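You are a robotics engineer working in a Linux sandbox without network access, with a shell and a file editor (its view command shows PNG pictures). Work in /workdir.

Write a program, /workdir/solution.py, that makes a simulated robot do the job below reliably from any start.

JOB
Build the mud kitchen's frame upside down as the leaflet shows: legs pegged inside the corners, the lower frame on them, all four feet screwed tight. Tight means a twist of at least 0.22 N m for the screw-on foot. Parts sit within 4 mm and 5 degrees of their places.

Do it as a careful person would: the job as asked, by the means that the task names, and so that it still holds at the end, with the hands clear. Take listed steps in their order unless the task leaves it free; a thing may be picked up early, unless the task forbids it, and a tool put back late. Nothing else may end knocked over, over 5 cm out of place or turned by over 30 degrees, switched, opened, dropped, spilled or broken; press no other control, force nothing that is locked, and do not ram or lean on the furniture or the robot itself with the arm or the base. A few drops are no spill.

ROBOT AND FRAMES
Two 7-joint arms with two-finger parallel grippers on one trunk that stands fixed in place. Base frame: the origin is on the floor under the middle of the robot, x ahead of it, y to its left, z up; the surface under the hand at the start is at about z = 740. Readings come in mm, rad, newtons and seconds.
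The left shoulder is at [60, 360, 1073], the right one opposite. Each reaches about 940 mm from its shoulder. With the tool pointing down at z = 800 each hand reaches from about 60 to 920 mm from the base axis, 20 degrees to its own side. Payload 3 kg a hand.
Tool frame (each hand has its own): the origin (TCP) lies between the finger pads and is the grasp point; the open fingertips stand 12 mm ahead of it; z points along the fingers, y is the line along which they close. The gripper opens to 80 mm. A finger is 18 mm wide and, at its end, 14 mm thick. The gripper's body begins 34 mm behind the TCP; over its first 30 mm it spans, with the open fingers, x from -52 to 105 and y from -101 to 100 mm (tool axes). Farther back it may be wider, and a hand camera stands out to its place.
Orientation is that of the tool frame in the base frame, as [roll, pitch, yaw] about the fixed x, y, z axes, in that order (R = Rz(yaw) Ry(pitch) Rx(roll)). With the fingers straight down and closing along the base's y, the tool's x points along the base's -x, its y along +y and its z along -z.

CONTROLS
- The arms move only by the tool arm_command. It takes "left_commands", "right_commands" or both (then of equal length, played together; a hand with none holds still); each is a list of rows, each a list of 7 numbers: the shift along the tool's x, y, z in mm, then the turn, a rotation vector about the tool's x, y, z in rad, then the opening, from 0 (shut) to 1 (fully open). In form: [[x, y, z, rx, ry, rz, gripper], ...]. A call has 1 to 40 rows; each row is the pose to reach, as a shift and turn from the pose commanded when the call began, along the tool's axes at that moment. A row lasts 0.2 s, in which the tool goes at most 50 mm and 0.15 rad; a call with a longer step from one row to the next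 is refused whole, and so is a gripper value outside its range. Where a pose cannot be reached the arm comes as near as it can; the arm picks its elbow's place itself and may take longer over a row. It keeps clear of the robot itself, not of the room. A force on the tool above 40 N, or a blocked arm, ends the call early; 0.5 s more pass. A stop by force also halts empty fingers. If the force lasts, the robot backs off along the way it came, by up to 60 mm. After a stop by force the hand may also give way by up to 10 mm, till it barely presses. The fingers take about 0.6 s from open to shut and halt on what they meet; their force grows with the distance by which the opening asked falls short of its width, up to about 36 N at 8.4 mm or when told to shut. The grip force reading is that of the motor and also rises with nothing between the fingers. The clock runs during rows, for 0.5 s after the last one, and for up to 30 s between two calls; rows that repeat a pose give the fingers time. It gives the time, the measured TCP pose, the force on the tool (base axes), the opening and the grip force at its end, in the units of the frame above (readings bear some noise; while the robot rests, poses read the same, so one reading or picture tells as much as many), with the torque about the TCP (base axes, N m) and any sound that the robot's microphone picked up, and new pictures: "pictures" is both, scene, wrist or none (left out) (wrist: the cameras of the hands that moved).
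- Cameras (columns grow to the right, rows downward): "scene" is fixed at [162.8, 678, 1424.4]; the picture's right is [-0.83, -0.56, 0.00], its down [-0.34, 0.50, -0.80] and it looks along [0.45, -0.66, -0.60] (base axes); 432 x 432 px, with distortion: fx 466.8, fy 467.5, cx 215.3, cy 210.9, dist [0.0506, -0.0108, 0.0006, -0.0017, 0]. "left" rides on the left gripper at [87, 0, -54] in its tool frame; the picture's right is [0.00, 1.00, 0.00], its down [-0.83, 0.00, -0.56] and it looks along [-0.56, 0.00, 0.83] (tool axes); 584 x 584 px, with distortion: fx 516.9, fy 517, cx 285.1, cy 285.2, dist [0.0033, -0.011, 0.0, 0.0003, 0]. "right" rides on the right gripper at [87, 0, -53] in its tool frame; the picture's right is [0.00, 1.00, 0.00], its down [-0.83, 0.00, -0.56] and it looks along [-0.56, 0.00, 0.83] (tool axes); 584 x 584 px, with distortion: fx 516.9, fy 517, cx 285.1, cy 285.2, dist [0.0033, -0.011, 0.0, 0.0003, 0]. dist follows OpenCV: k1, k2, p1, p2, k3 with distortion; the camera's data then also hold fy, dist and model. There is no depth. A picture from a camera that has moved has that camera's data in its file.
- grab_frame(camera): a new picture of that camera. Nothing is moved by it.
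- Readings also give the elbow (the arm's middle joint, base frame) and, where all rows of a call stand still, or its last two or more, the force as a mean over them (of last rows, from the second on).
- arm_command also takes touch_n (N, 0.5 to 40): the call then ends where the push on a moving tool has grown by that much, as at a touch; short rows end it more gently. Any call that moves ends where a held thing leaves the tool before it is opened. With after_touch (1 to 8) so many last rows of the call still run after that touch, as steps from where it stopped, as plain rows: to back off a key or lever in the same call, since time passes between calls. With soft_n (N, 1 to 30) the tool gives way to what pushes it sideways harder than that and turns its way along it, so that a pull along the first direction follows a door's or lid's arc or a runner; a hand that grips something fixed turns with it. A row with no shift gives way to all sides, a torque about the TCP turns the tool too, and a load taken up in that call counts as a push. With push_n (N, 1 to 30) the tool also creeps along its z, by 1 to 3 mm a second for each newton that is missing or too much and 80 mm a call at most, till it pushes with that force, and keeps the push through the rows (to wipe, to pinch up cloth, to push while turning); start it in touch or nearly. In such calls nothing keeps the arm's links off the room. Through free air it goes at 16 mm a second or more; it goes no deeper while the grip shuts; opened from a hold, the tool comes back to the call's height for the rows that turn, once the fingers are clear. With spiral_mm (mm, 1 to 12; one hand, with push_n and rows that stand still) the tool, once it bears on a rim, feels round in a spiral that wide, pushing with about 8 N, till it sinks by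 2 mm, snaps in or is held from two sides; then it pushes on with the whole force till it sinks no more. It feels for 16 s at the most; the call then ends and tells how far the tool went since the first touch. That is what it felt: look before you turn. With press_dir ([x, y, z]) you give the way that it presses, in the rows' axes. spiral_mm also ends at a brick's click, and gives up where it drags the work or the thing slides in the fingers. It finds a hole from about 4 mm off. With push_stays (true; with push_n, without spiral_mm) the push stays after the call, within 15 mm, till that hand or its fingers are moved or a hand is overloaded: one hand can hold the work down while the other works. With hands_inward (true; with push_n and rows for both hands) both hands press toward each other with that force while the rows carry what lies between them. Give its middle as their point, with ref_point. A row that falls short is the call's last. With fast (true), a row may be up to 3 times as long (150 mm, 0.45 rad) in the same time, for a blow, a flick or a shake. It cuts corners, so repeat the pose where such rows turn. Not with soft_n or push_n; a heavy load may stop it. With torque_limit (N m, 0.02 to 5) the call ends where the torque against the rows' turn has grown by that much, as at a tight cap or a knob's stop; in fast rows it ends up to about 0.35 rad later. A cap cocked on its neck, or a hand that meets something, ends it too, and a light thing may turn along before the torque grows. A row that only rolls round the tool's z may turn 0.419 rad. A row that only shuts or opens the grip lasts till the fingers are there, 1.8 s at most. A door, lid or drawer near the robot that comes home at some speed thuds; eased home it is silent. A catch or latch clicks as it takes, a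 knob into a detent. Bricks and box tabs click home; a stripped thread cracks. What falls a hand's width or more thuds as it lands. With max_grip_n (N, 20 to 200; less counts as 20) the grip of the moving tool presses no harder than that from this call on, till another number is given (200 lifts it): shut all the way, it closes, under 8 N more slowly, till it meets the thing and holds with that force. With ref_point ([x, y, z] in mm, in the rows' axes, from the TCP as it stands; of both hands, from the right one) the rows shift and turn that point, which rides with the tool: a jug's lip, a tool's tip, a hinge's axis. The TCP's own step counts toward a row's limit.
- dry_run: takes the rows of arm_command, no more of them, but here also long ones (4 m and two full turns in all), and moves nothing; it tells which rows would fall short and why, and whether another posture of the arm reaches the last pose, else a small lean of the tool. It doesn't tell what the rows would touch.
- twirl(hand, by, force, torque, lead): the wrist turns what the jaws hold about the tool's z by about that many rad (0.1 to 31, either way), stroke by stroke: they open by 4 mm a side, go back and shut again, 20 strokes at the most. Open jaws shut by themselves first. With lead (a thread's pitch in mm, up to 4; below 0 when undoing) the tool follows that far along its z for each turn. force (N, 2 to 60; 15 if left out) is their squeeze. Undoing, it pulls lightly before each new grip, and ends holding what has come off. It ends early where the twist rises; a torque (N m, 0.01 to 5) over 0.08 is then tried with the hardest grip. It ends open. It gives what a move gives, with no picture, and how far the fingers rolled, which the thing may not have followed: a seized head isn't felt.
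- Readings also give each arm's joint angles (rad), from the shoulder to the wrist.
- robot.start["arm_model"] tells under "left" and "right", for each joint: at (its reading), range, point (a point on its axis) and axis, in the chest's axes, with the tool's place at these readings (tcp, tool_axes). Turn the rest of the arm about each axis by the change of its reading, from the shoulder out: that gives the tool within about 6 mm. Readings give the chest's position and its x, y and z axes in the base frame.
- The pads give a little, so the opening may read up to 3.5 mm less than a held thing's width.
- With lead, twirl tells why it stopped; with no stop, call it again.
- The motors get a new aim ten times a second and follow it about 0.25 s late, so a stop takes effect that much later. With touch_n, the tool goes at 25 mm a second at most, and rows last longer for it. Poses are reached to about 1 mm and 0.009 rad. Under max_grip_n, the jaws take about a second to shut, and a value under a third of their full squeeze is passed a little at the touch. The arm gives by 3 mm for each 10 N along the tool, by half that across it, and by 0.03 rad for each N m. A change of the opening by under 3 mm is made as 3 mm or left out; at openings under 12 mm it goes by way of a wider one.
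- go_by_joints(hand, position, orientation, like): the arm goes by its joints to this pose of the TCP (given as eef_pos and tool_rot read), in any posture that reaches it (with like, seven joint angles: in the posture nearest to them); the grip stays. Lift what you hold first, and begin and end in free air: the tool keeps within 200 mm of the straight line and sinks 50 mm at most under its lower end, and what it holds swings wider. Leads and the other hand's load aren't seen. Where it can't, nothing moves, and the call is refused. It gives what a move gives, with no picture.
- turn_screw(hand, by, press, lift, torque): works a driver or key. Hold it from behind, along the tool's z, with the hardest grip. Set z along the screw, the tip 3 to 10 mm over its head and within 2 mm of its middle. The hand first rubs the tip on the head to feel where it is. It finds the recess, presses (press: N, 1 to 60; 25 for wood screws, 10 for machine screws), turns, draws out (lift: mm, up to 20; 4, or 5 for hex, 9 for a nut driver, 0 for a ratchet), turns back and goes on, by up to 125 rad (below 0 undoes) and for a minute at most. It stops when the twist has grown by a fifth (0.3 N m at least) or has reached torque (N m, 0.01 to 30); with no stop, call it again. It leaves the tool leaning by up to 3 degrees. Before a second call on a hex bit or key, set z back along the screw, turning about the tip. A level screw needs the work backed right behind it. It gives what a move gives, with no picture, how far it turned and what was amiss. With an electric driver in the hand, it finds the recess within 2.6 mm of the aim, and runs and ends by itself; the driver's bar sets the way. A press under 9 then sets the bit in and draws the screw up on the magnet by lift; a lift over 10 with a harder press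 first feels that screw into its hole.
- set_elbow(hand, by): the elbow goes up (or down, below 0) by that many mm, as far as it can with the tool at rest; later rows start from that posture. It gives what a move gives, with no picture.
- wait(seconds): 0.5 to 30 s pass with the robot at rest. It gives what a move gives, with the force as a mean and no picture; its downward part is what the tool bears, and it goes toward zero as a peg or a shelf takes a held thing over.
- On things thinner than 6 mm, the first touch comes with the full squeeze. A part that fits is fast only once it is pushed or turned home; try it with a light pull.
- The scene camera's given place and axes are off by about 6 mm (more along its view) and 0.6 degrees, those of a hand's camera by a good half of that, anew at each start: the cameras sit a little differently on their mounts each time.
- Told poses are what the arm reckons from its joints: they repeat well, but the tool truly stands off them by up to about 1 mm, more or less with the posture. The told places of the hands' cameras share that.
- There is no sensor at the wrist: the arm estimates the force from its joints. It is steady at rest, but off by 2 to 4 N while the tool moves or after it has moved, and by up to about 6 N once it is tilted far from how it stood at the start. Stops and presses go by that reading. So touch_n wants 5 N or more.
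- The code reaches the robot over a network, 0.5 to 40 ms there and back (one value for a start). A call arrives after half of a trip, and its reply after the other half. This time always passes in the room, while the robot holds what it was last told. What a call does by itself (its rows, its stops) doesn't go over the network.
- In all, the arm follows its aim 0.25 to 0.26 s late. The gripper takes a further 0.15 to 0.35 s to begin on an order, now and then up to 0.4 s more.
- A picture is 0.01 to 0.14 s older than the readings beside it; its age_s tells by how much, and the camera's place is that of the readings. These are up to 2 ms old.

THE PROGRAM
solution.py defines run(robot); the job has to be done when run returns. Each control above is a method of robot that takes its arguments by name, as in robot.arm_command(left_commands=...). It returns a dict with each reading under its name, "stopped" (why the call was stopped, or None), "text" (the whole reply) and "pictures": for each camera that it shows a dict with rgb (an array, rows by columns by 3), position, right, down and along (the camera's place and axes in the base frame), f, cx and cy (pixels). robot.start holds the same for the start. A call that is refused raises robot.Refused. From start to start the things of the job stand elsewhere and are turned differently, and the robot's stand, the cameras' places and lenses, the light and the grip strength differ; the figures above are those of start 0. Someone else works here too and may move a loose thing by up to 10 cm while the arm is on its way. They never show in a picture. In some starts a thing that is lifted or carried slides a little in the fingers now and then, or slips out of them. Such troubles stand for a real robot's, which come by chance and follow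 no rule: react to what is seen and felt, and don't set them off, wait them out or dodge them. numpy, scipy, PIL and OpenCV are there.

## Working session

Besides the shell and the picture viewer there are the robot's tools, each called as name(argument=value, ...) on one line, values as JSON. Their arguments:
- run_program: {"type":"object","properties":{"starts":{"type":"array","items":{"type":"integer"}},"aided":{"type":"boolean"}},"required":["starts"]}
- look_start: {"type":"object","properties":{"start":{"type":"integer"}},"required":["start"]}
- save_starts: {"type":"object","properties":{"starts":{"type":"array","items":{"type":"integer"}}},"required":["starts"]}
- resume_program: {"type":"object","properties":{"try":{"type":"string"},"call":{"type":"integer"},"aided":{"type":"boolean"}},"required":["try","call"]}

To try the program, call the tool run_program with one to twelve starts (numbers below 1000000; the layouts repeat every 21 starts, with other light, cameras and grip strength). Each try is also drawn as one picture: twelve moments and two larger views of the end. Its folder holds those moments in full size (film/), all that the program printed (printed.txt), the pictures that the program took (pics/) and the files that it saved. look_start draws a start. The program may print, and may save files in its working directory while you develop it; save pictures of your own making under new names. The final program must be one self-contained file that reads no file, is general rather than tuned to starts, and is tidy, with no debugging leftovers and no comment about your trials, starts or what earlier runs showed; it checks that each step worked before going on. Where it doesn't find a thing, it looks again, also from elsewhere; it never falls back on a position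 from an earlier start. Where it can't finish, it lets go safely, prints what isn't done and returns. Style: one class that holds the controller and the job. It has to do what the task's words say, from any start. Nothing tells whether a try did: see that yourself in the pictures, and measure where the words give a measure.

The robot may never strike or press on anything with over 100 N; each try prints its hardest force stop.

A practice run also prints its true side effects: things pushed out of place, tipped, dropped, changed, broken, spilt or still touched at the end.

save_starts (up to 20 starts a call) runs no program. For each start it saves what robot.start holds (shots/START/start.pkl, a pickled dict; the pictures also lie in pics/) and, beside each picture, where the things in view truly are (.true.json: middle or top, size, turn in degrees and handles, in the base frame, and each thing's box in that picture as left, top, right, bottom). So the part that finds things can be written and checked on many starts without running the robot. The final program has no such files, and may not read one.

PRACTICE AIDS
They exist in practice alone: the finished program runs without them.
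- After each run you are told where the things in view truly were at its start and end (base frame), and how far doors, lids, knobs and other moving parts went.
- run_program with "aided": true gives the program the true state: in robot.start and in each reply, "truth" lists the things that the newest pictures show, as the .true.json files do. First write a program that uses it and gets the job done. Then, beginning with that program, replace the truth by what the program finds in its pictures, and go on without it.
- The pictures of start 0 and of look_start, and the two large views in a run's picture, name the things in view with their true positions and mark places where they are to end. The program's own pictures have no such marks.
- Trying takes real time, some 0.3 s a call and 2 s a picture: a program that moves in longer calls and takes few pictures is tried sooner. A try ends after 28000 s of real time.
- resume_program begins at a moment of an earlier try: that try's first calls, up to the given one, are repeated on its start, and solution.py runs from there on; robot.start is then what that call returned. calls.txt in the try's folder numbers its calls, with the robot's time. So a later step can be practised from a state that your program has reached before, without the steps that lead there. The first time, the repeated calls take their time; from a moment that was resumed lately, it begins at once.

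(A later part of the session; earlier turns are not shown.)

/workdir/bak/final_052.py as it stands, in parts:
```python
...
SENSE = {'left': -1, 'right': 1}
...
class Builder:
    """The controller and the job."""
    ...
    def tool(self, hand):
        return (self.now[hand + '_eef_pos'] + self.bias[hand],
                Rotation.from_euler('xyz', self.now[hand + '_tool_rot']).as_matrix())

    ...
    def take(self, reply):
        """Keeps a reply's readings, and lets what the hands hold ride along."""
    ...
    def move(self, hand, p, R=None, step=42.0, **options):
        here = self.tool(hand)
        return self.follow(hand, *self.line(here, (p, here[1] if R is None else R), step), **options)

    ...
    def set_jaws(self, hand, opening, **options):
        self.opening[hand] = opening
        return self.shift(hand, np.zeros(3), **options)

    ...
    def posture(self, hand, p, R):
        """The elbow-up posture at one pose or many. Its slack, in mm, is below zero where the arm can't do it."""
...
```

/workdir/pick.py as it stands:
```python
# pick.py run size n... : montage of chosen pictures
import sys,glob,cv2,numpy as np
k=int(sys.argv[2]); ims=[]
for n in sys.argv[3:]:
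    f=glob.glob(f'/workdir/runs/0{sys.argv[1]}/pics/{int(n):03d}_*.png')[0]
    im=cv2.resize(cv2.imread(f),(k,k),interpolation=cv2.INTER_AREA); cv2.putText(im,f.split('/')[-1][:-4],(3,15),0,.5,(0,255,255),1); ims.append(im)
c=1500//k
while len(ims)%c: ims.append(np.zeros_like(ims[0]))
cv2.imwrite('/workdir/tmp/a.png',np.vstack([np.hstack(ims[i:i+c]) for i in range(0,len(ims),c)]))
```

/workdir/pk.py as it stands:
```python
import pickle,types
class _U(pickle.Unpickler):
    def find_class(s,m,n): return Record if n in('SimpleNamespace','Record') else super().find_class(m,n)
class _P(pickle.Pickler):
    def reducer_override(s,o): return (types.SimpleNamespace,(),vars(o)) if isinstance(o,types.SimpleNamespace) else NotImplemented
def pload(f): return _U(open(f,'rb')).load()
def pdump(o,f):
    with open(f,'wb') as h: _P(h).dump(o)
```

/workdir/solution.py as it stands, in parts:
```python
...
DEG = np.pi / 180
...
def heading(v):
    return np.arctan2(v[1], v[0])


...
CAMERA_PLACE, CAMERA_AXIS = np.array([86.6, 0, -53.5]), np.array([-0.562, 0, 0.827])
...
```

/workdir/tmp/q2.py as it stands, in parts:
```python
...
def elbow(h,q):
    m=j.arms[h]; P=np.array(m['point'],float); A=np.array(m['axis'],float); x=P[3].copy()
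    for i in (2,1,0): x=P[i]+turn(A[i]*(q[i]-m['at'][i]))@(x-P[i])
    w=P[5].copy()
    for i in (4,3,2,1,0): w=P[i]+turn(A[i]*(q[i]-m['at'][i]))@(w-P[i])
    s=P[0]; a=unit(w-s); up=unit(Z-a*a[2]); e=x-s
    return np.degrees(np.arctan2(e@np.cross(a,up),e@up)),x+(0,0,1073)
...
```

View /workdir/tmp/a.png

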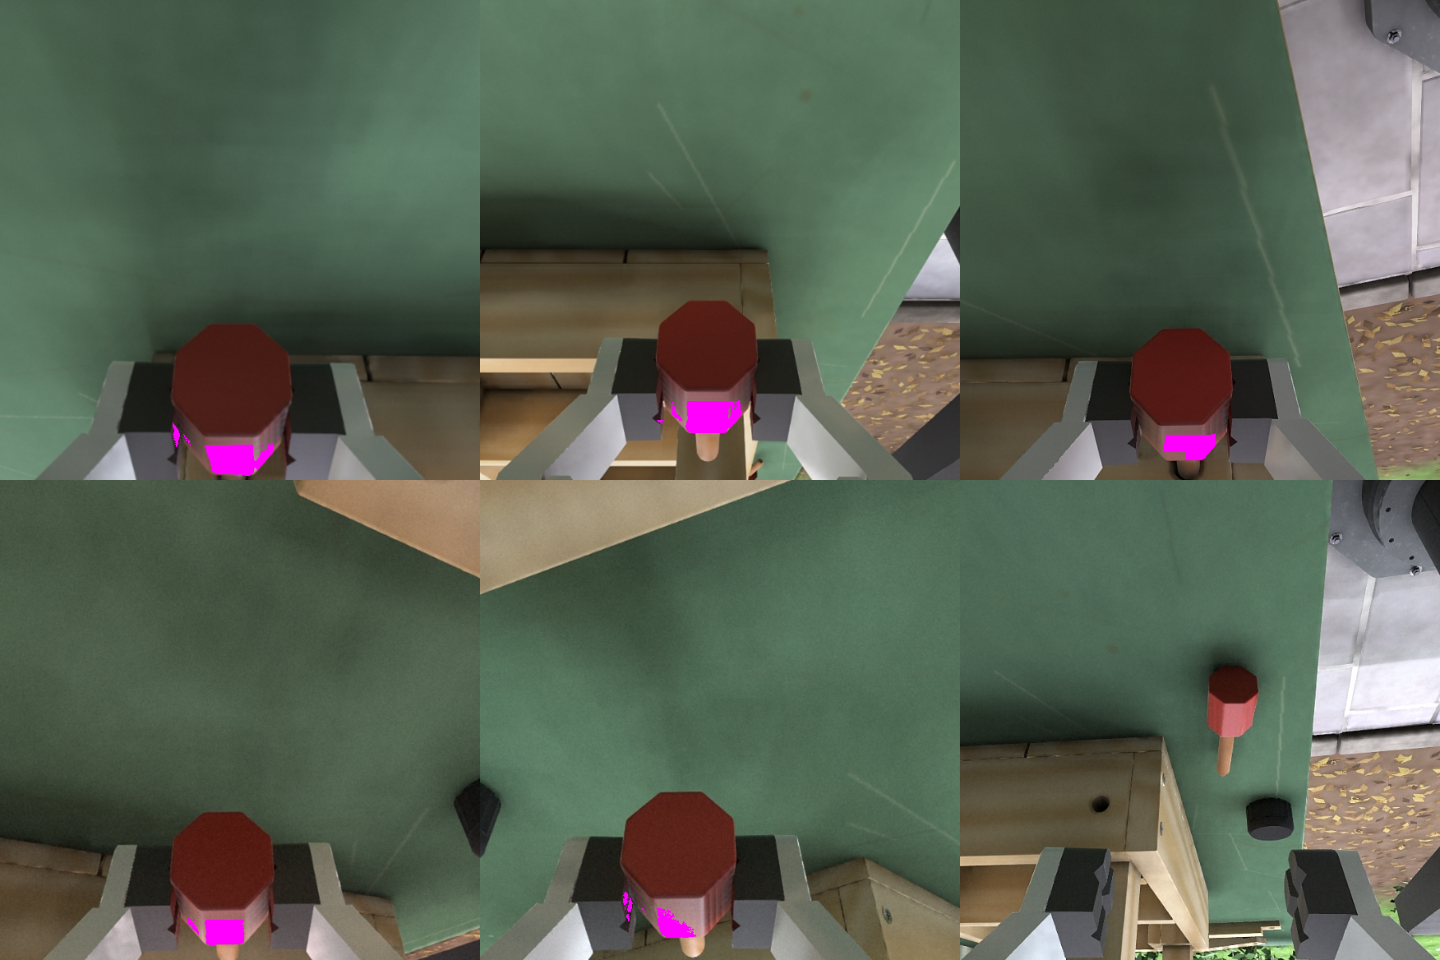

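```bash
cd /workdir && python3 - <<'EOF'
import glob,json,os
fs=sorted(glob.glob('/workdir/runs/052_start112/pics/*.json'),key=lambda f:int(os.path.basename(f).split('_')[0]))
for f in fs[90:]:
    d=json.load(open(f)); p=[round(x) for x in d.get('position',[0,0,0])]
    if p[2]>1245: print('.',end='')
    else: print(os.path.basename(f)[:-5],p,end=' | ')
EOF
```

```text
..............432_left [543, 166, 1203] | 434_left [415, 560, 919] | 440_left [436, 562, 840] | 442_left [605, 223, 1037] | 446_left [570, 213, 1008] | 450_left [572, 211, 1000] | 459_left [554, 198, 1161] | 463_right [546, -247, 1204] | 465_right [451, -364, 919] | 471_right [476, -358, 841] | 473_right [424, -47, 1030] | 478_right [436, -84, 1001] | 481_right [436, -83, 995] | 495_right [395, -79, 1160] | 498_left [612, 278, 1202] | 500_left [378, 449, 919] | 506_left [404, 450, 840] | 508_left [525, 231, 1029] | 513_left [536, 194, 1000] | 517_left [536, 195, 990] | 531_left [494, 199, 1159] | 534_right [451, -316, 919] | ................576_right [451, -316, 920] | ................621_right [671, -479, 919] | 627_right [697, -486, 841] | 630_right [672, -150, 1039] | 680_right [782, -110, 1169] | 684_left [670, 364, 919] | 690_left [696, 364, 842] | 692_left [703, 99, 1040] | 746_left [617, 22, 1169] | 749_right [424, -305, 919] | 755_right [438, -282, 840] | 757_right [502, -78, 1040] | 809_right [600, -12, 1170] | 813_left [589, 350, 919] | 819_left [614, 352, 842] | 821_left [536, 156, 1039] | 876_left [448, 80, 1168] | ................
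```

```bash
cd /workdir && python3 pick.py 52_start112 490 534 576 749 755 551 553; sed -n '533,545p;575,586p' runs/052_start112/calls.txt; ls runs/052_start112 | head
```

```text
533 796.9 s arm_command
534 798.0 s arm_command
535 800.5 s arm_command
536 803.2 s arm_command
537 807.0 s arm_command
538 807.0 s grab_frame
539 808.9 s arm_command
540 809.0 s grab_frame
541 811.1 s arm_command
542 811.1 s grab_frame
543 814.1 s arm_command
544 814.1 s grab_frame
545 819.4 s arm_command
575 858.5 s arm_command
576 860.2 s arm_command
577 861.3 s arm_command
578 861.3 s grab_frame
579 867.2 s arm_command
580 868.9 s arm_command
581 868.9 s grab_frame
582 869.9 s arm_command
583 871.0 s arm_command
584 871.7 s arm_command
585 873.5 s arm_command
586 874.2 s arm_command
calls.txt
film
film.png
pics
printed.txt
solution.pyTraceback (most recent call last):
  File "/workdir/pick.py", line 5, in <module>
    f=glob.glob(f'/workdir/runs/0{sys.argv[1]}/pics/{int(n):03d}_*.png')[0]
      ~~~~~~~~~~~~~~~~~~~~~~~~~~~~~~~~~~~~~~~~~~~~~~~~~~~~~~~~~~~~~~~~~~^^^
IndexError: list index out of range
```

View /workdir/tmp/a.png

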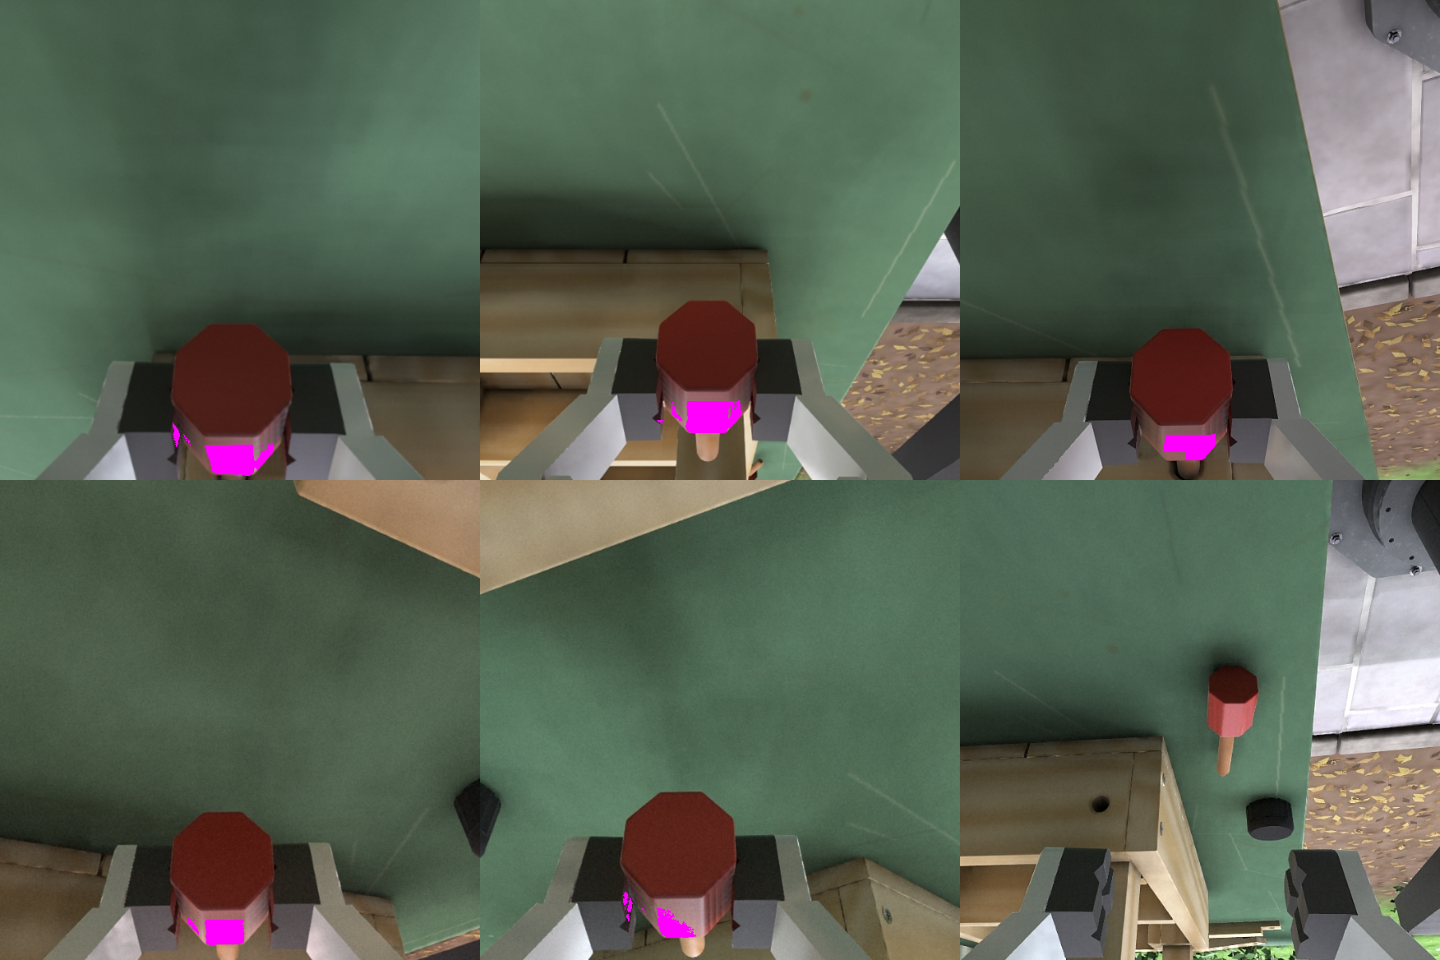

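```bash
cd /workdir && python3 pick.py 52_start112 490 534 576 749 755; python3 - <<'EOF'
import json,glob,numpy as np
exec(open('/workdir/solution.py').read())
CAMR=np.array([[0,1,0],[-0.827,0,-0.562],[-0.562,0,0.827]]).T
for n in (534,576,749,755):
    d=json.load(open(glob.glob(f'/workdir/runs/052_start112/pics/{n}_*.json')[0])); R=np.array([d['right'],d['down'],d['along']]).T@CAMR.T
    print(n,(d['position']-R@CAMERA_PLACE).round(1),round(heading(R[:,0])/DEG))
EOF
```

```text
534 [ 473.3 -232.3  865.6] -105
576 [ 472.3 -232.5  866.4] -105
749 [ 467.6 -230.2  865. ] -120
755 [ 481.5 -207.3  787.1] -120
```

View /workdir/tmp/a.png

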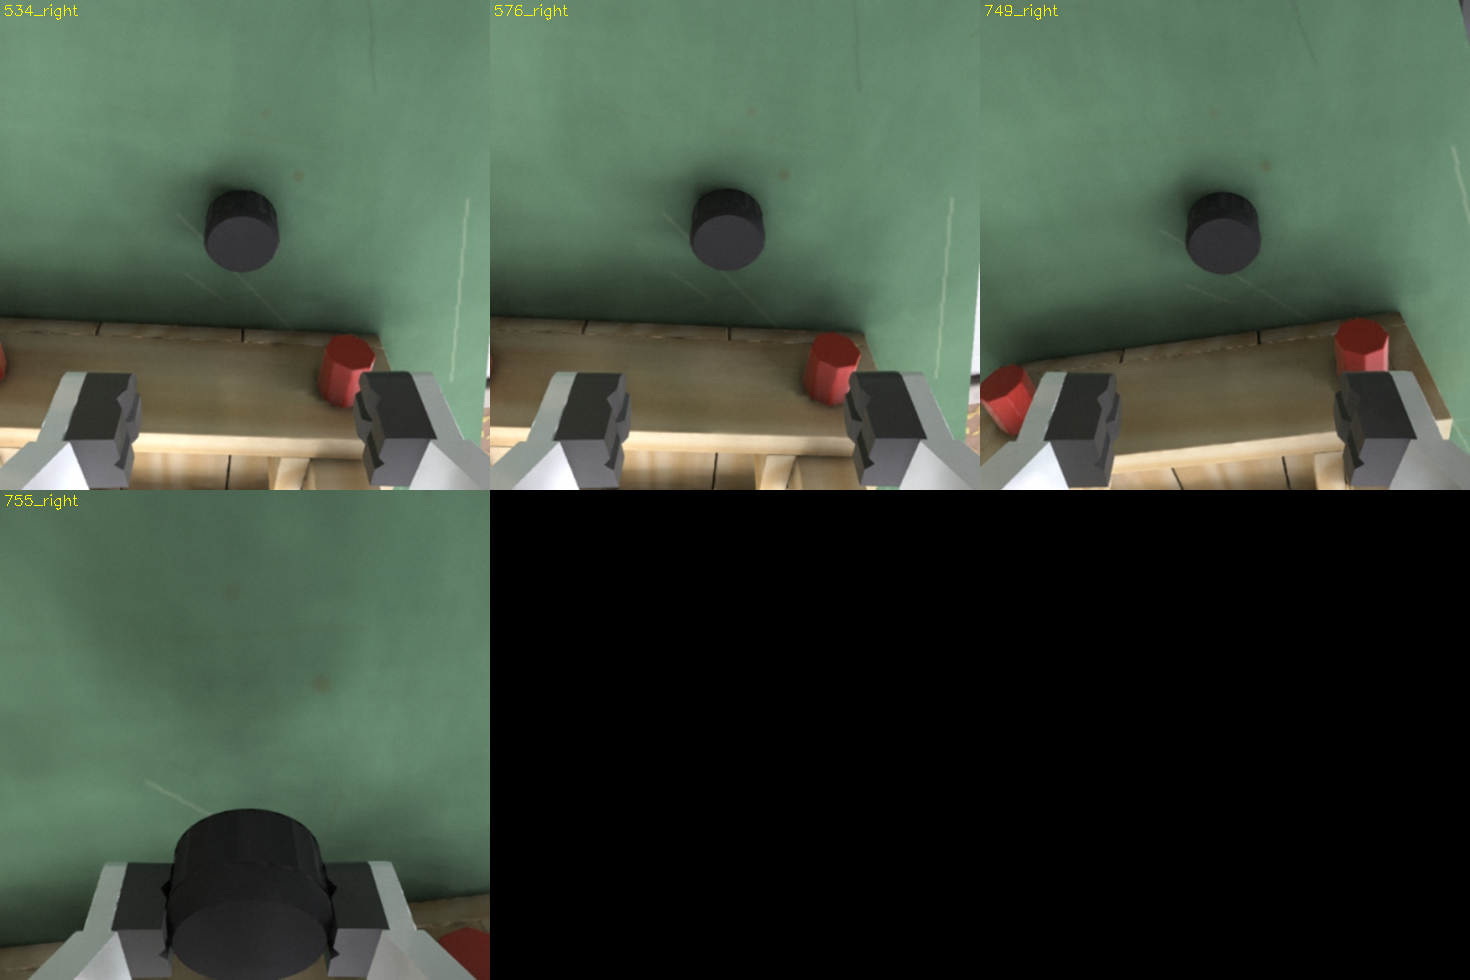

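```bash
cd /workdir && cat > solution.py <<'EOF'
def run(robot):
    print(robot.start['text'])
    for k in range(2):
        r = robot.arm_command(right_commands=[[0, 0, 6.7 * i, 0, 0, 0, 50 / 80] for i in (1, 2, 3)], touch_n=12, pictures='both')
        print(r['stopped']); print(r['text'])
        if not r['stopped']: break
EOF
```

```text
(no output)
```

resume_program(try="052_start112", call=583)

```text
start 112: the program ran to its end; ended at 872 s after 1 calls; force stops 0; side effects: none; picture: runs/053_start112/film.png
truly, at the start (base frame, mm): upturned top frame middle [615.0, 69.0, 773.0], turned 10.0 degrees; pine leg middle [569.0, 313.0, 839.0], turned -43.0 degrees; red locking peg middle [393.0, 309.0, 751.0], turned -17.0 degrees; pine leg middle [747.0, -135.0, 839.0], turned -1.0 degrees; red locking peg middle [550.0, -214.0, 751.0], turned -20.0 degrees; pine leg middle [611.0, -162.0, 839.0], turned -148.0 degrees; red locking peg middle [437.0, -254.0, 751.0], turned 11.0 degrees; pine leg middle [655.0, 292.0, 839.0], turned 3.0 degrees; red locking peg middle [441.0, 294.0, 751.0], turned -21.0 degrees; long lower rail middle [608.0, 565.0, 749.0], turned 1.0 degrees; short lower rail middle [516.0, 449.0, 749.0], turned 0.0 degrees; long lower rail middle [580.0, -485.0, 749.0], turned 29.0 degrees; short lower rail middle [588.0, -343.0, 749.0], turned 9.0 degrees; screw-on foot middle [788.0, 309.0, 750.0], turned 62.0 degrees; screw-on foot middle [851.0, -179.0, 750.0], turned 90.0 degrees; screw-on foot middle [459.0, -142.0, 750.0], turned 77.0 degrees
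truly, at the end (base frame, mm): upturned top frame middle [596.0, 18.0, 773.0], turned 71.0 degrees; pine leg middle [561.0, 187.0, 850.0], turned 71.0 degrees; pine leg middle [631.0, -151.0, 849.0], turned 70.0 degrees; red locking peg middle [624.0, -169.0, 780.0], turned -10.0 degrees; pine leg middle [463.0, -93.0, 850.0], turned -109.0 degrees; red locking peg middle [457.0, -109.0, 780.0], turned -10.0 degrees; pine leg middle [728.0, 129.0, 849.0], turned -109.0 degrees; long lower rail middle [513.0, 46.0, 929.0], turned -109.0 degrees; short lower rail middle [645.0, 158.0, 929.0], turned -19.0 degrees; long lower rail middle [679.0, -12.0, 929.0], turned 71.0 degrees; short lower rail middle [547.0, -123.0, 929.0], turned -19.0 degrees; screw-on foot middle [780.0, 359.0, 750.0], turned 151.0 degrees; screw-on foot middle [631.0, -151.0, 956.0], turned -31.0 degrees; screw-on foot middle [480.0, -209.0, 750.0], turned 77.0 degrees; screw-on foot middle [698.0, 350.0, 750.0], turned 164.0 degrees; leaflet middle [944.0, 81.0, 873.0], turned -93.0 degrees
clock: 871.0
left_eef_pos: [400.9, 600.9, 1200.2]
left_tool_rot: [-3.138, 0.002, 2.616]
left_contact_force: [0.7, 2.1, 1.3]
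left_ft_torque: [-0.28, 0.15, -0.2]
left_grip_width: 80.0
left_finger_force: 0.0
left_joint angles: [-0.468, -0.454, -0.12, 2.196, -0.049, 1.398, -1.093]
left_elbow: [-1.9, 339.9, 1393.2]
right_eef_pos: [630.4, -151.5, 976.5]
right_tool_rot: [-3.136, 0.002, 0.778]
right_contact_force: [-2.5, 0.1, -1.0]
right_ft_torque: [-0.02, -0.31, 0.08]
right_grip_width: 32.5
right_finger_force: 36.2
right_joint angles: [-0.021, 0.3, 0.394, 1.951, -0.14, 0.922, -3.478]
right_elbow: [227.1, -332.0, 1351.9]
right joints allow a turn about the tool's z of: [5.76, -0.175]
chest position: [0.1, 0.1, 1073.0]
chest axes: [[1.0, 0.0, 0.0], [0.0, 1.0, -0.0001], [0.0, 0.0001, 1.0]]
hardest press of base, trunk or arm so far: 43 N
stops so far: 2
None
clock: 872.3
left_eef_pos: [400.9, 600.8, 1200.3]
left_tool_rot: [-3.138, 0.002, 2.616]
left_contact_force: [0.7, 2.0, 1.4]
left_ft_torque: [-0.27, 0.15, -0.2]
left_grip_width: 80.0
left_finger_force: 0.2
left_joint angles: [-0.468, -0.454, -0.12, 2.196, -0.049, 1.398, -1.093]
left_elbow: [-2.0, 339.0, 1393.0]
right_eef_pos: [630.8, -152.1, 956.1]
right_tool_rot: [-3.138, 0.002, 0.791]
right_contact_force: [-1.5, 1.4, -0.6]
right_ft_torque: [-0.22, -0.36, 0.15]
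right_grip_width: 50.5
right_finger_force: 0.2
right_joint angles: [-0.019, 0.33, 0.389, 1.965, -0.157, 0.878, -3.478]
right_elbow: [234.8, -332.0, 1347.0]
right joints allow a turn about the tool's z of: [5.76, -0.175]
chest position: [0.1, 0.0, 1073.0]
chest axes: [[1.0, 0.0, 0.0], [0.0, 1.0, 0.0], [0.0, 0.0, 1.0]]
hardest press of base, trunk or arm so far: 43 N
stops so far: 2
```

```bash
cd /workdir && cp bak/final_052.py solution.py; sed -n '488,506p' runs/052_start112/calls.txt; sed -n '530,545p' runs/052_start112/calls.txt >/dev/null; python3 - <<'EOF'
import glob,os
fs=sorted((f for f in glob.glob('/workdir/runs/052_start112/pics/*.png') if '/000_' not in f),key=lambda f:int(os.path.basename(f).split('_')[0]))
g=[l.split() for l in open('/workdir/runs/052_start112/calls.txt') if 'grab_frame' in l]
print(len(fs),len(g),[(os.path.basename(f),c[0]) for f,c in zip(fs,g) if os.path.basename(f)[:3] in('534','576','749')])
EOF
grep -rl "hardest press" runs/*/printed.txt | wc -l; grep -rh "hardest press" runs/*/printed.txt | sort | uniq -c | sort -k1nr | head
```

```text
488 731.4 s grab_frame
489 732.4 s arm_command
490 733.2 s arm_command
491 735.2 s arm_command
492 736.3 s arm_command
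493 737.3 s arm_command
494 739.0 s arm_command
495 741.8 s arm_command
496 746.3 s arm_command
497 746.3 s grab_frame
498 748.9 s arm_command
499 748.9 s grab_frame
500 752.0 s arm_command
501 752.0 s grab_frame
502 755.0 s arm_command
503 755.0 s grab_frame
504 759.5 s arm_command
505 759.6 s grab_frame
506 761.7 s arm_command
188 188 [('534_right.png', '488'), ('576_right.png', '529'), ('749_right.png', '696')]
2
      2 hardest press of base, trunk or arm so far: 43 N
      1    #145 212s arm_c r n6 p[659.9, -492.7, 766.3] F[0.7, 0.3, 1.1] T[0.05, 0.03, -0.03] w50.4 {'touch_n': 15} stopped in row 6 (right hand): the arm was blocked (forearm on somethi {'the right forearm leant on something, up to 4': '', 'hardest press of base, trunk or arm so far': '45 N'}
```

```bash
cd /workdir && cat > solution.py <<'EOF'
def run(robot):
    print(robot.start['stopped']); print(robot.start['text'])
    robot.grab_frame(camera='scene')
    robot.grab_frame(camera='left')
    robot.grab_frame(camera='right')
EOF
```

```text
(no output)
```

resume_program(try="052_start112", call=491)

```text
start 112: the program ran to its end; ended at 735 s after 3 calls; force stops 0; side effects: none; picture: runs/054_start112/film.png
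truly, at the start (base frame, mm): upturned top frame middle [615.0, 69.0, 773.0], turned 10.0 degrees; pine leg middle [569.0, 313.0, 839.0], turned -43.0 degrees; red locking peg middle [393.0, 309.0, 751.0], turned -17.0 degrees; pine leg middle [747.0, -135.0, 839.0], turned -1.0 degrees; red locking peg middle [550.0, -214.0, 751.0], turned -20.0 degrees; pine leg middle [611.0, -162.0, 839.0], turned -148.0 degrees; red locking peg middle [437.0, -254.0, 751.0], turned 11.0 degrees; pine leg middle [655.0, 292.0, 839.0], turned 3.0 degrees; red locking peg middle [441.0, 294.0, 751.0], turned -21.0 degrees; long lower rail middle [608.0, 565.0, 749.0], turned 1.0 degrees; short lower rail middle [516.0, 449.0, 749.0], turned 0.0 degrees; long lower rail middle [580.0, -485.0, 749.0], turned 29.0 degrees; short lower rail middle [588.0, -343.0, 749.0], turned 9.0 degrees; screw-on foot middle [788.0, 309.0, 750.0], turned 62.0 degrees; screw-on foot middle [851.0, -179.0, 750.0], turned 90.0 degrees; screw-on foot middle [459.0, -142.0, 750.0], turned 77.0 degrees
truly, at the end (base frame, mm): upturned top frame middle [596.0, 18.0, 773.0], turned 71.0 degrees; pine leg middle [561.0, 187.0, 850.0], turned 71.0 degrees; red locking peg middle [568.0, 204.0, 780.0], turned -11.0 degrees; pine leg middle [463.0, -93.0, 849.0], turned -109.0 degrees; red locking peg middle [457.0, -109.0, 780.0], turned -10.0 degrees; pine leg middle [728.0, 129.0, 849.0], turned -109.0 degrees; red locking peg middle [733.0, 146.0, 780.0], turned 152.0 degrees; long lower rail middle [512.0, 46.0, 929.0], turned -109.0 degrees; short lower rail middle [645.0, 158.0, 929.0], turned -19.0 degrees; long lower rail middle [680.0, -11.0, 929.0], turned 71.0 degrees; short lower rail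 middle [546.0, -122.0, 929.0], turned -19.0 degrees; screw-on foot middle [780.0, 359.0, 750.0], turned 151.0 degrees; screw-on foot middle [781.0, -511.0, 750.0], turned 90.0 degrees; screw-on foot middle [480.0, -209.0, 750.0], turned 77.0 degrees; screw-on foot middle [698.0, 350.0, 750.0], turned 164.0 degrees
stopped in row 3 (right hand): the arm was blocked (forearm on something outside); the commanded pose is now the measured one
clock: 735.2
left_eef_pos: [400.8, 599.0, 1202.4]
left_tool_rot: [3.138, 0.0, 2.623]
left_contact_force: [2.2, 0.4, 1.2]
left_ft_torque: [0.0, 0.27, -0.13]
left_grip_width: 80.0
left_finger_force: 0.0
left_joint angles: [-0.098, -0.504, -0.407, 2.192, -0.197, 1.421, -0.948]
left_elbow: [-28.9, 383.9, 1386.2]
right_eef_pos: [477.7, -202.4, 780.8]
right_tool_rot: [-3.135, 0.016, -1.831]
right_contact_force: [-0.4, -0.1, -2.1]
right_ft_torque: [0.0, -0.16, 0.2]
right_grip_width: 49.9
right_finger_force: 0.1
right_joint angles: [0.986, 0.426, -0.501, 2.51, 0.724, 0.312, -1.482]
right_elbow: [201.1, -218.0, 1330.9]
right joints allow a turn about the tool's z of: [3.84, -3.491]
the right forearm leant on something, up to 45 N
chest position: [0.1, 0.0, 1073.0]
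chest axes: [[1.0, 0.0, 0.0], [0.0, 1.0, 0.0], [0.0, 0.0, 1.0]]
hardest press of base, trunk or arm so far: 43 N
stops so far: 1
stopped in row 3 (right hand): the arm was blocked (forearm on something outside); the commanded pose is now the measured one
```

```bash
cd /workdir && python3 - <<'EOF'
s=open('/workdir/bak/final_052.py').read().split('def run(robot):')[0]
s+='''
def run(robot):
    np.set_printoptions(precision=2,suppress=True,linewidth=170)
    j=Builder(robot); h='right'; j.opening[h]=50
    def show(tag):
        p,R=j.tool(h); po=j.posture(h,p,R)
        print(tag,p.round(),np.array(j.now[h+'_joint angles']),'elbow',np.array(j.now[h+'_elbow']),'model',po.elbow.round(),'slack',round(po.slack),'twist',round(po.twist,2),j.now['stopped'])
    print(j.arms[h]['range'])
    show('start'); p,R=j.tool(h)
    j.move(h,np.array([479,-208,815.]),R); show('815')
    j.take(robot.set_elbow(hand=h,by=200)); show('raised'); print(j.now['text'][:300])
    j.move(h,np.array([479,-208,800.]),R,step=10); show('800')
    j.take(robot.set_elbow(hand=h,by=200)); show('raised')
    j.move(h,np.array([479,-208,866.]),R); show('866')
    j.take(robot.set_elbow(hand=h,by=200)); show('raised')
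    for z in (850,830,810,796):
        j.move(h,np.array([479,-208,z]),R); show(z)
'''
open('/workdir/solution.py','w').write(s)
EOF
```

```text
(no output)
```

resume_program(try="052_start112", call=487)

```text
start 112: the program ran to its end; ended at 740 s after 10 calls; force stops 0; side effects: none; picture: runs/055_start112/film.png
truly, at the start (base frame, mm): upturned top frame middle [615.0, 69.0, 773.0], turned 10.0 degrees; pine leg middle [569.0, 313.0, 839.0], turned -43.0 degrees; red locking peg middle [393.0, 309.0, 751.0], turned -17.0 degrees; pine leg middle [747.0, -135.0, 839.0], turned -1.0 degrees; red locking peg middle [550.0, -214.0, 751.0], turned -20.0 degrees; pine leg middle [611.0, -162.0, 839.0], turned -148.0 degrees; red locking peg middle [437.0, -254.0, 751.0], turned 11.0 degrees; pine leg middle [655.0, 292.0, 839.0], turned 3.0 degrees; red locking peg middle [441.0, 294.0, 751.0], turned -21.0 degrees; long lower rail middle [608.0, 565.0, 749.0], turned 1.0 degrees; short lower rail middle [516.0, 449.0, 749.0], turned 0.0 degrees; long lower rail middle [580.0, -485.0, 749.0], turned 29.0 degrees; short lower rail middle [588.0, -343.0, 749.0], turned 9.0 degrees; screw-on foot middle [788.0, 309.0, 750.0], turned 62.0 degrees; screw-on foot middle [851.0, -179.0, 750.0], turned 90.0 degrees; screw-on foot middle [459.0, -142.0, 750.0], turned 77.0 degrees
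truly, at the end (base frame, mm): upturned top frame middle [596.0, 18.0, 773.0], turned 71.0 degrees; pine leg middle [561.0, 187.0, 849.0], turned 71.0 degrees; red locking peg middle [568.0, 204.0, 780.0], turned -11.0 degrees; pine leg middle [630.0, -151.0, 849.0], turned 71.0 degrees; pine leg middle [463.0, -93.0, 849.0], turned -109.0 degrees; red locking peg middle [457.0, -109.0, 780.0], turned -10.0 degrees; pine leg middle [728.0, 129.0, 849.0], turned -109.0 degrees; long lower rail middle [512.0, 47.0, 929.0], turned -109.0 degrees; short lower rail middle [645.0, 158.0, 929.0], turned -19.0 degrees; long lower rail middle [679.0, -11.0, 929.0], turned 71.0 degrees; short lower rail middle [546.0, -122.0, 929.0], turned -19.0 degrees; screw-on foot middle [780.0, 359.0, 750.0], turned 151.0 degrees; screw-on foot middle [781.0, -511.0, 750.0], turned 90.0 degrees; screw-on foot middle [480.0, -209.0, 750.0], turned 77.0 degrees; screw-on foot middle [698.0, 350.0, 750.0], turned 164.0 degrees
[[-2.86234, 2.86234], [-1.72788, 1.72788], [-2.86234, 2.86234], [0.10472, 3.03687], [-2.86234, 2.86234], [-0.57596, 3.12414], [-3.64774, 2.07694]]
start [ 473. -233.  866.] [ 1.21  0.11 -0.88  2.62  0.19  0.46 -1.15] elbow [ 150.1 -301.  1380.9] model [ 159. -330. 1383.] slack 96 twist -1.01 None
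815 [ 480. -208.  816.] [ 1.11  0.33 -0.67  2.54  0.55  0.4  -1.36] elbow [ 179.  -235.9 1350.8] model [ 207. -307. 1360.] slack 113 twist -0.96 None
raised [ 480. -208.  815.] [ 0.87  0.28 -0.45  2.56  0.36  0.36 -1.22] elbow [ 191. -263. 1356.] model [ 208. -307. 1359.] slack 112 twist -0.96 None
clock: 733.5
left_eef_pos: [400.6, 598.5, 1202.3]
left_tool_rot: [3.138, 0.0, 2.623]
left_contact_force: [1.3, 0.6, 0.7]
left_ft_torque: [-0.07, 0.25, 0.0]
left_grip_width: 80.0
left_finger_force: 0.0
left_joint angles: [-0.098, -0.504, -0.407, 2.192, -0.197, 1.419, -0.948]
left_elbow: [-28.9, 383.9
800 [ 479. -208.  800.] [ 0.83  0.33 -0.41  2.54  0.41  0.32 -1.26] elbow [ 200.8 -254.  1348.1] model [ 220. -302. 1352.] slack 114 twist -0.96 None
raised [ 479. -208.  800.] [ 0.83  0.33 -0.41  2.54  0.41  0.32 -1.26] elbow [ 200.8 -254.  1348.1] model [ 220. -302. 1352.] slack 114 twist -0.96 None
866 [ 478. -208.  866.] [ 0.93  0.11 -0.56  2.58  0.13  0.47 -1.06] elbow [ 157.9 -302.2 1379. ] model [ 165. -322. 1380.] slack 108 twist -0.97 None
raised [ 479. -208.  866.] [ 0.93  0.11 -0.56  2.58  0.13  0.47 -1.07] elbow [ 157.9 -302.2 1379. ] model [ 166. -322. 1380.] slack 108 twist -0.97 None
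850 [ 479. -208.  850.] [ 0.92  0.17 -0.53  2.58  0.2   0.43 -1.11] elbow [ 168.1 -287.9 1373.1] model [ 179. -317. 1374.] slack 109 twist -0.96 None
830 [ 478. -208.  830.] [ 0.88  0.23 -0.48  2.57  0.29  0.39 -1.17] elbow [ 181.1 -274.1 1364. ] model [ 195. -311. 1366.] slack 110 twist -0.96 None
810 [ 480. -208.  810.] [ 0.85  0.3  -0.44  2.55  0.34  0.35 -1.2 ] elbow [ 194.  -259.7 1353. ] model [ 212. -305. 1357.] slack 115 twist -0.95 None
796 [ 479. -208.  795.] [ 0.8   0.34 -0.38  2.54  0.41  0.31 -1.26] elbow [ 205.  -254.1 1345.8] model [ 223. -301. 1350.] slack 115 twist -0.96 None
```

```bash
cd /workdir && cat mkr.py | head -60; cat devtail.py | head -70; python3 - <<'EOF'
s=open('/workdir/bak/final_052.py').read().split('def run(robot):')[0]
s+='''
def run(robot):
    np.set_printoptions(precision=2,suppress=True,linewidth=170)
    j=Builder(robot); h='right'; j.opening[h]=50
    def show(tag):
        p,R=j.tool(h); po=j.posture(h,p,R)
        print(tag,j.now['clock'],p.round(),np.array(j.now[h+'_joint angles']),'elbow',np.array(j.now[h+'_elbow']),'model',po.elbow.round(),'dtwist',round(SENSE[h]*j.now[h+'_joint angles'][6]-po.twist,2),j.now['stopped'])
    show('start'); p,R=j.tool(h)
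    q=np.array(j.now[h+'_joint angles']); po=j.posture(h,p,R)
    like=[heading(po.wrist-j.shoulder[h]),q[1],0,q[3],0,q[5],float(po.twist)]
    print(like)
    j.take(robot.go_by_joints(hand=h,position=j.now[h+'_eef_pos'],orientation=j.now[h+'_tool_rot'],like=like)); show('squared'); print(j.now['text'][:200])
    for z in (796,776,756):
        j.move(h,np.array([480,-209,z]),R); show(z)
    j.move(h,np.array([480,-209,866]),R); show(866)
    robot.wait(seconds=5); j.set_jaws(h,50); show('waited')
'''
open('/workdir/solution.py','w').write(s)
EOF
```

```text
# mkr.py STEPS run:call ...   dev build that picks its state by the robot's clock
import sys,glob,re
src=''.join(open(f).read() for f in sorted(glob.glob('/workdir/src/*.py')))+open('/workdir/devtail.py').read()
states={}
for a in sys.argv[2:]:
    r,n=a.split(':'); d=glob.glob(f'/workdir/runs/0{r}')[0]
    c=[(float(m[2]),{'l':'left','r':'right'}[m[3]],eval(m[4])) for l in open(d+'/log.txt') if (m:=re.match(r' #(\d+) (\d+)s \S+ (.) n\d+ p\[(.*?)\]',l)) and int(m[1])<=int(n)][-1]
    states[c]=f'{d}/s{int(n):04d}.pkl'; open(states[c]).close()
print(states)
open('/workdir/solution.py','w').write(src+f"STATES={states!r}; STEPS={sys.argv[1]}\n")

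import pickle, time, copy, types, traceback, sys
np.set_printoptions(precision=2,suppress=True,linewidth=170)
exec(open('/workdir/pk.py').read())
LOG=open('log.txt','w',buffering=1)
def log(*a): print(*a,file=LOG)
class Spy:
    def __init__(s,robot):
        s.r=robot; s.start=robot.start; s.n=0; s.Refused=robot.Refused; s.truth={}; s.last=robot.start
    def __getattr__(s,name):
        f=getattr(s.r,name)
        def call(**k):
            r=f(**k); s.n+=1; s.last=r
            for t in r.get('truth') or []: s.truth[t['name']]=t
            if name not in('grab_frame','dry_run'):
                h=k.get('hand') or ('left' if 'left_commands' in k else 'right')
                opts={a:b for a,b in k.items() if not a.endswith('commands') and a!='hand'}
                where='<'.join([x.name for x in traceback.extract_stack()[:-1] if x.name not in('follow','move','shift','travel','<module>')][::-1][:2])
                log(f" #{s.n} {r['clock']:.0f}s {where} {h[0]} n{len(k.get(h+'_commands',[]))} p{r[h+'_eef_pos']} F{r[h+'_contact_force']} w{r[h+'_grip_width']} q{np.round(r[h+'_joint angles'],1)}",opts or '',r.get('fingers rolled',''),('STOP '+r['stopped'].replace('the force on the tool','F').replace('stopped in ','')[:110]) if r['stopped'] else '', ('SOUND '+str([(a,b) for a,b in r.items() if 'sound' in a or 'hear' in a])) if any('sound' in a or 'hear' in a for a in r) else '')
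            return r
        return call
class Dev(Builder):
    def __init__(s,robot,state=None):
        if state:
            vars(s).update(pload(state)); s.robot=Spy(robot); s.now=robot.start; s.robot.n=s.calls
        else: super().__init__(Spy(robot))
    def look(s,hand):
        v=super().look(hand)
        rec=dict(vars(v)); rec['image']=None; rec['rgb']=cv2.imencode('.jpg',v.rgb,[cv2.IMWRITE_JPEG_QUALITY,97,cv2.IMWRITE_JPEG_SAMPLING_FACTOR,0x111111])[1]; rec['truth']=s.robot.last.get('truth')
        pdump((rec,[dict(vars(p)) for p in s.parts],s.mount),f'v{s.robot.n:04d}.pkl')
        log(f' #{s.robot.n} look {hand[0]}','<'.join([x.name for x in traceback.extract_stack()[:-1]][::-1][:3]))
        return v
    def fit(s,parts,views,*a,**k):
        before=[(p.p.copy(),p.R.copy()) for p in parts]
        super().fit(parts,views,*a,**k)
        if len(views)==1 and len(parts)==1:
            p=parts[0]; log(f'    fit {p.kind} {p.p} d{p.p-before[0][0]} r{turn_of(p.R@before[0][1].T)/DEG} q{p.quality:.2f} n{p.support}')
    def state(s):
        s.calls=s.robot.n; pdump({k:v for k,v in vars(s).items() if k not in('robot','now','budget')},f's{s.robot.n:04d}.pkl'); log('STATE',s.robot.n)
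    def next_step(s):
        s.state(); s.budget-=1
        if s.budget<0: raise Enough
        try: return super().next_step()
        except Exception as e:
            log('SETBACK',s.robot.n,e,'>'.join(f.name for f in traceback.extract_tb(e.__traceback__)[2:])); s.state(); raise
    def raise_elbow(s,h):
        a=np.array(s.now[h+'_elbow']); p0,R0=s.tool(h); super().raise_elbow(h); m=s.posture(h,*s.tool(h)).elbow
        log('   ELBOW',a-m,'->',np.array(s.now[h+'_elbow'])-m,'tool',s.tool(h)[0]-p0,turn_of(R0.T@s.tool(h)[1])/DEG)
    def stud_tip(s,v,e):
        t=super().stud_tip(v,e); log('    stud',t,t-e); return t
    def rehearse(s,g):
        c=super().rehearse(g); log('REHEARSE',g.p,c); return c
    def pick(s,part,way):
        log('PICK',part.kind,way.hand,part.p,'tilt %.0f'%np.degrees(np.arccos(np.clip(-(part.R@way.R)[2,2],-1,1))),'ease %.0f'%way.ease); super().pick(part,way)
    def put_down(s,hand,spot):
        log('PUT',spot.p); super().put_down(hand,spot)
    def inspect(s,hand,seat):
        o=super().inspect(hand,seat); log('INSPECT',seat.kind,seat.p,o@s.frame.R@seat.R); return o
    def twist(s,hand):
        t=super().twist(hand); log('   T %.2f'%t); return t
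    def snug(s,hand):
        t=super().snug(hand); log('TWIST %.2f'%t); return t
    def rub_down(s,hand,seat,height,reach):
        r=super().rub_down(hand,seat,height,reach); log('RUB %.1f %.1f'%(height,s.tool(hand)[0][2])); return r
    def survey(s):
        try: super().survey()
        except Exception as e:
            log('SETBACK',s.robot.n,e,'>'.join(f.name for f in traceback.extract_tb(e.__traceback__)[1:])); raise
        for p in s.loose(): log('   LOOSE',p.kind,p.p,'up',p.R[2],'q%.2f'%p.quality)
    def relocate(s,plan):
```

resume_program(try="052_start112", call=487)

```text
start 112: the program ran to its end; ended at 744 s after 7 calls; force stops 0; side effects: none; picture: runs/056_start112/film.png
truly, at the start (base frame, mm): upturned top frame middle [615.0, 69.0, 773.0], turned 10.0 degrees; pine leg middle [569.0, 313.0, 839.0], turned -43.0 degrees; red locking peg middle [393.0, 309.0, 751.0], turned -17.0 degrees; pine leg middle [747.0, -135.0, 839.0], turned -1.0 degrees; red locking peg middle [550.0, -214.0, 751.0], turned -20.0 degrees; pine leg middle [611.0, -162.0, 839.0], turned -148.0 degrees; red locking peg middle [437.0, -254.0, 751.0], turned 11.0 degrees; pine leg middle [655.0, 292.0, 839.0], turned 3.0 degrees; red locking peg middle [441.0, 294.0, 751.0], turned -21.0 degrees; long lower rail middle [608.0, 565.0, 749.0], turned 1.0 degrees; short lower rail middle [516.0, 449.0, 749.0], turned 0.0 degrees; long lower rail middle [580.0, -485.0, 749.0], turned 29.0 degrees; short lower rail middle [588.0, -343.0, 749.0], turned 9.0 degrees; screw-on foot middle [788.0, 309.0, 750.0], turned 62.0 degrees; screw-on foot middle [851.0, -179.0, 750.0], turned 90.0 degrees; screw-on foot middle [459.0, -142.0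, 750.0], turned 77.0 degrees
truly, at the end (base frame, mm): upturned top frame middle [596.0, 18.0, 773.0], turned 71.0 degrees; pine leg middle [561.0, 187.0, 849.0], turned 71.0 degrees; red locking peg middle [568.0, 204.0, 780.0], turned -11.0 degrees; pine leg middle [630.0, -151.0, 849.0], turned 71.0 degrees; red locking peg middle [624.0, -168.0, 780.0], turned -10.0 degrees; pine leg middle [463.0, -93.0, 849.0], turned -109.0 degrees; red locking peg middle [457.0, -109.0, 780.0], turned -10.0 degrees; pine leg middle [728.0, 129.0, 849.0], turned -109.0 degrees; red locking peg middle [733.0, 146.0, 780.0], turned 152.0 degrees; long lower rail middle [512.0, 47.0, 929.0], turned -109.0 degrees; short lower rail middle [645.0, 158.0, 929.0], turned -19.0 degrees; long lower rail middle [679.0, -11.0, 929.0], turned 71.0 degrees; short lower rail middle [546.0, -122.0, 929.0], turned -19.0 degrees; screw-on foot middle [780.0, 359.0, 750.0], turned 151.0 degrees; screw-on foot middle [781.0, -511.0, 750.0], turned 90.0 degrees; screw-on foot middle [480.0, -209.0, 750.0], turned 77.0 degrees
start 731.4 [ 473. -233.  866.] [ 1.21  0.11 -0.88  2.62  0.19  0.46 -1.15] elbow [ 150.1 -301.  1380.9] model [ 159. -330. 1383.] dtwist -0.14 None
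[np.float64(0.29829832471189044), np.float64(0.11), 0, np.float64(2.618), 0, np.float64(0.464), -1.0110547934132552]
squared 733.7 [ 474. -234.  866.] [ 0.32  0.07 -0.03  2.62  0.01  0.46 -1.02] elbow [ 159.1 -328.9 1383. ] model [ 159. -330. 1383.] dtwist -0.01 None
clock: 733.7
left_eef_pos: [400.9, 598.8, 1202.2]
left_tool_rot: [3.138, 0.0, 2.623]
left_contact_force: [1.3, 1.1, 0.8]
left_ft_torque: [-0.11, 0.04, -0.11]
left_grip_width: 80.0
left_finger_force: 0
796 734.6 [ 480. -209.  796.] [ 0.36  0.31 -0.01  2.55 -0.01  0.29 -0.95] elbow [ 223.  -300.1 1348.8] model [ 224. -301. 1349.] dtwist 0.0 None
776 735.4 [ 480. -208.  776.] [ 0.34  0.37  0.01  2.54  0.    0.24 -0.97] elbow [ 240. -296. 1338.] model [ 239. -295. 1338.] dtwist -0.0 None
756 736.1 [ 480. -209.  756.] [ 0.34  0.43  0.01  2.52  0.    0.19 -0.97] elbow [ 255.9 -291.  1324.9] model [ 255. -290. 1325.] dtwist -0.0 None
866 737.2 [ 480. -209.  866.] [ 0.34  0.1   0.01  2.58 -0.01  0.47 -0.95] elbow [ 165.8 -322.  1379.9] model [ 166. -322. 1380.] dtwist 0.01 None
waited 743.5 [ 480. -209.  866.] [ 0.34  0.1   0.01  2.58 -0.02  0.47 -0.95] elbow [ 166.1 -321.9 1379.1] model [ 166. -322. 1380.] dtwist 0.01 None
```

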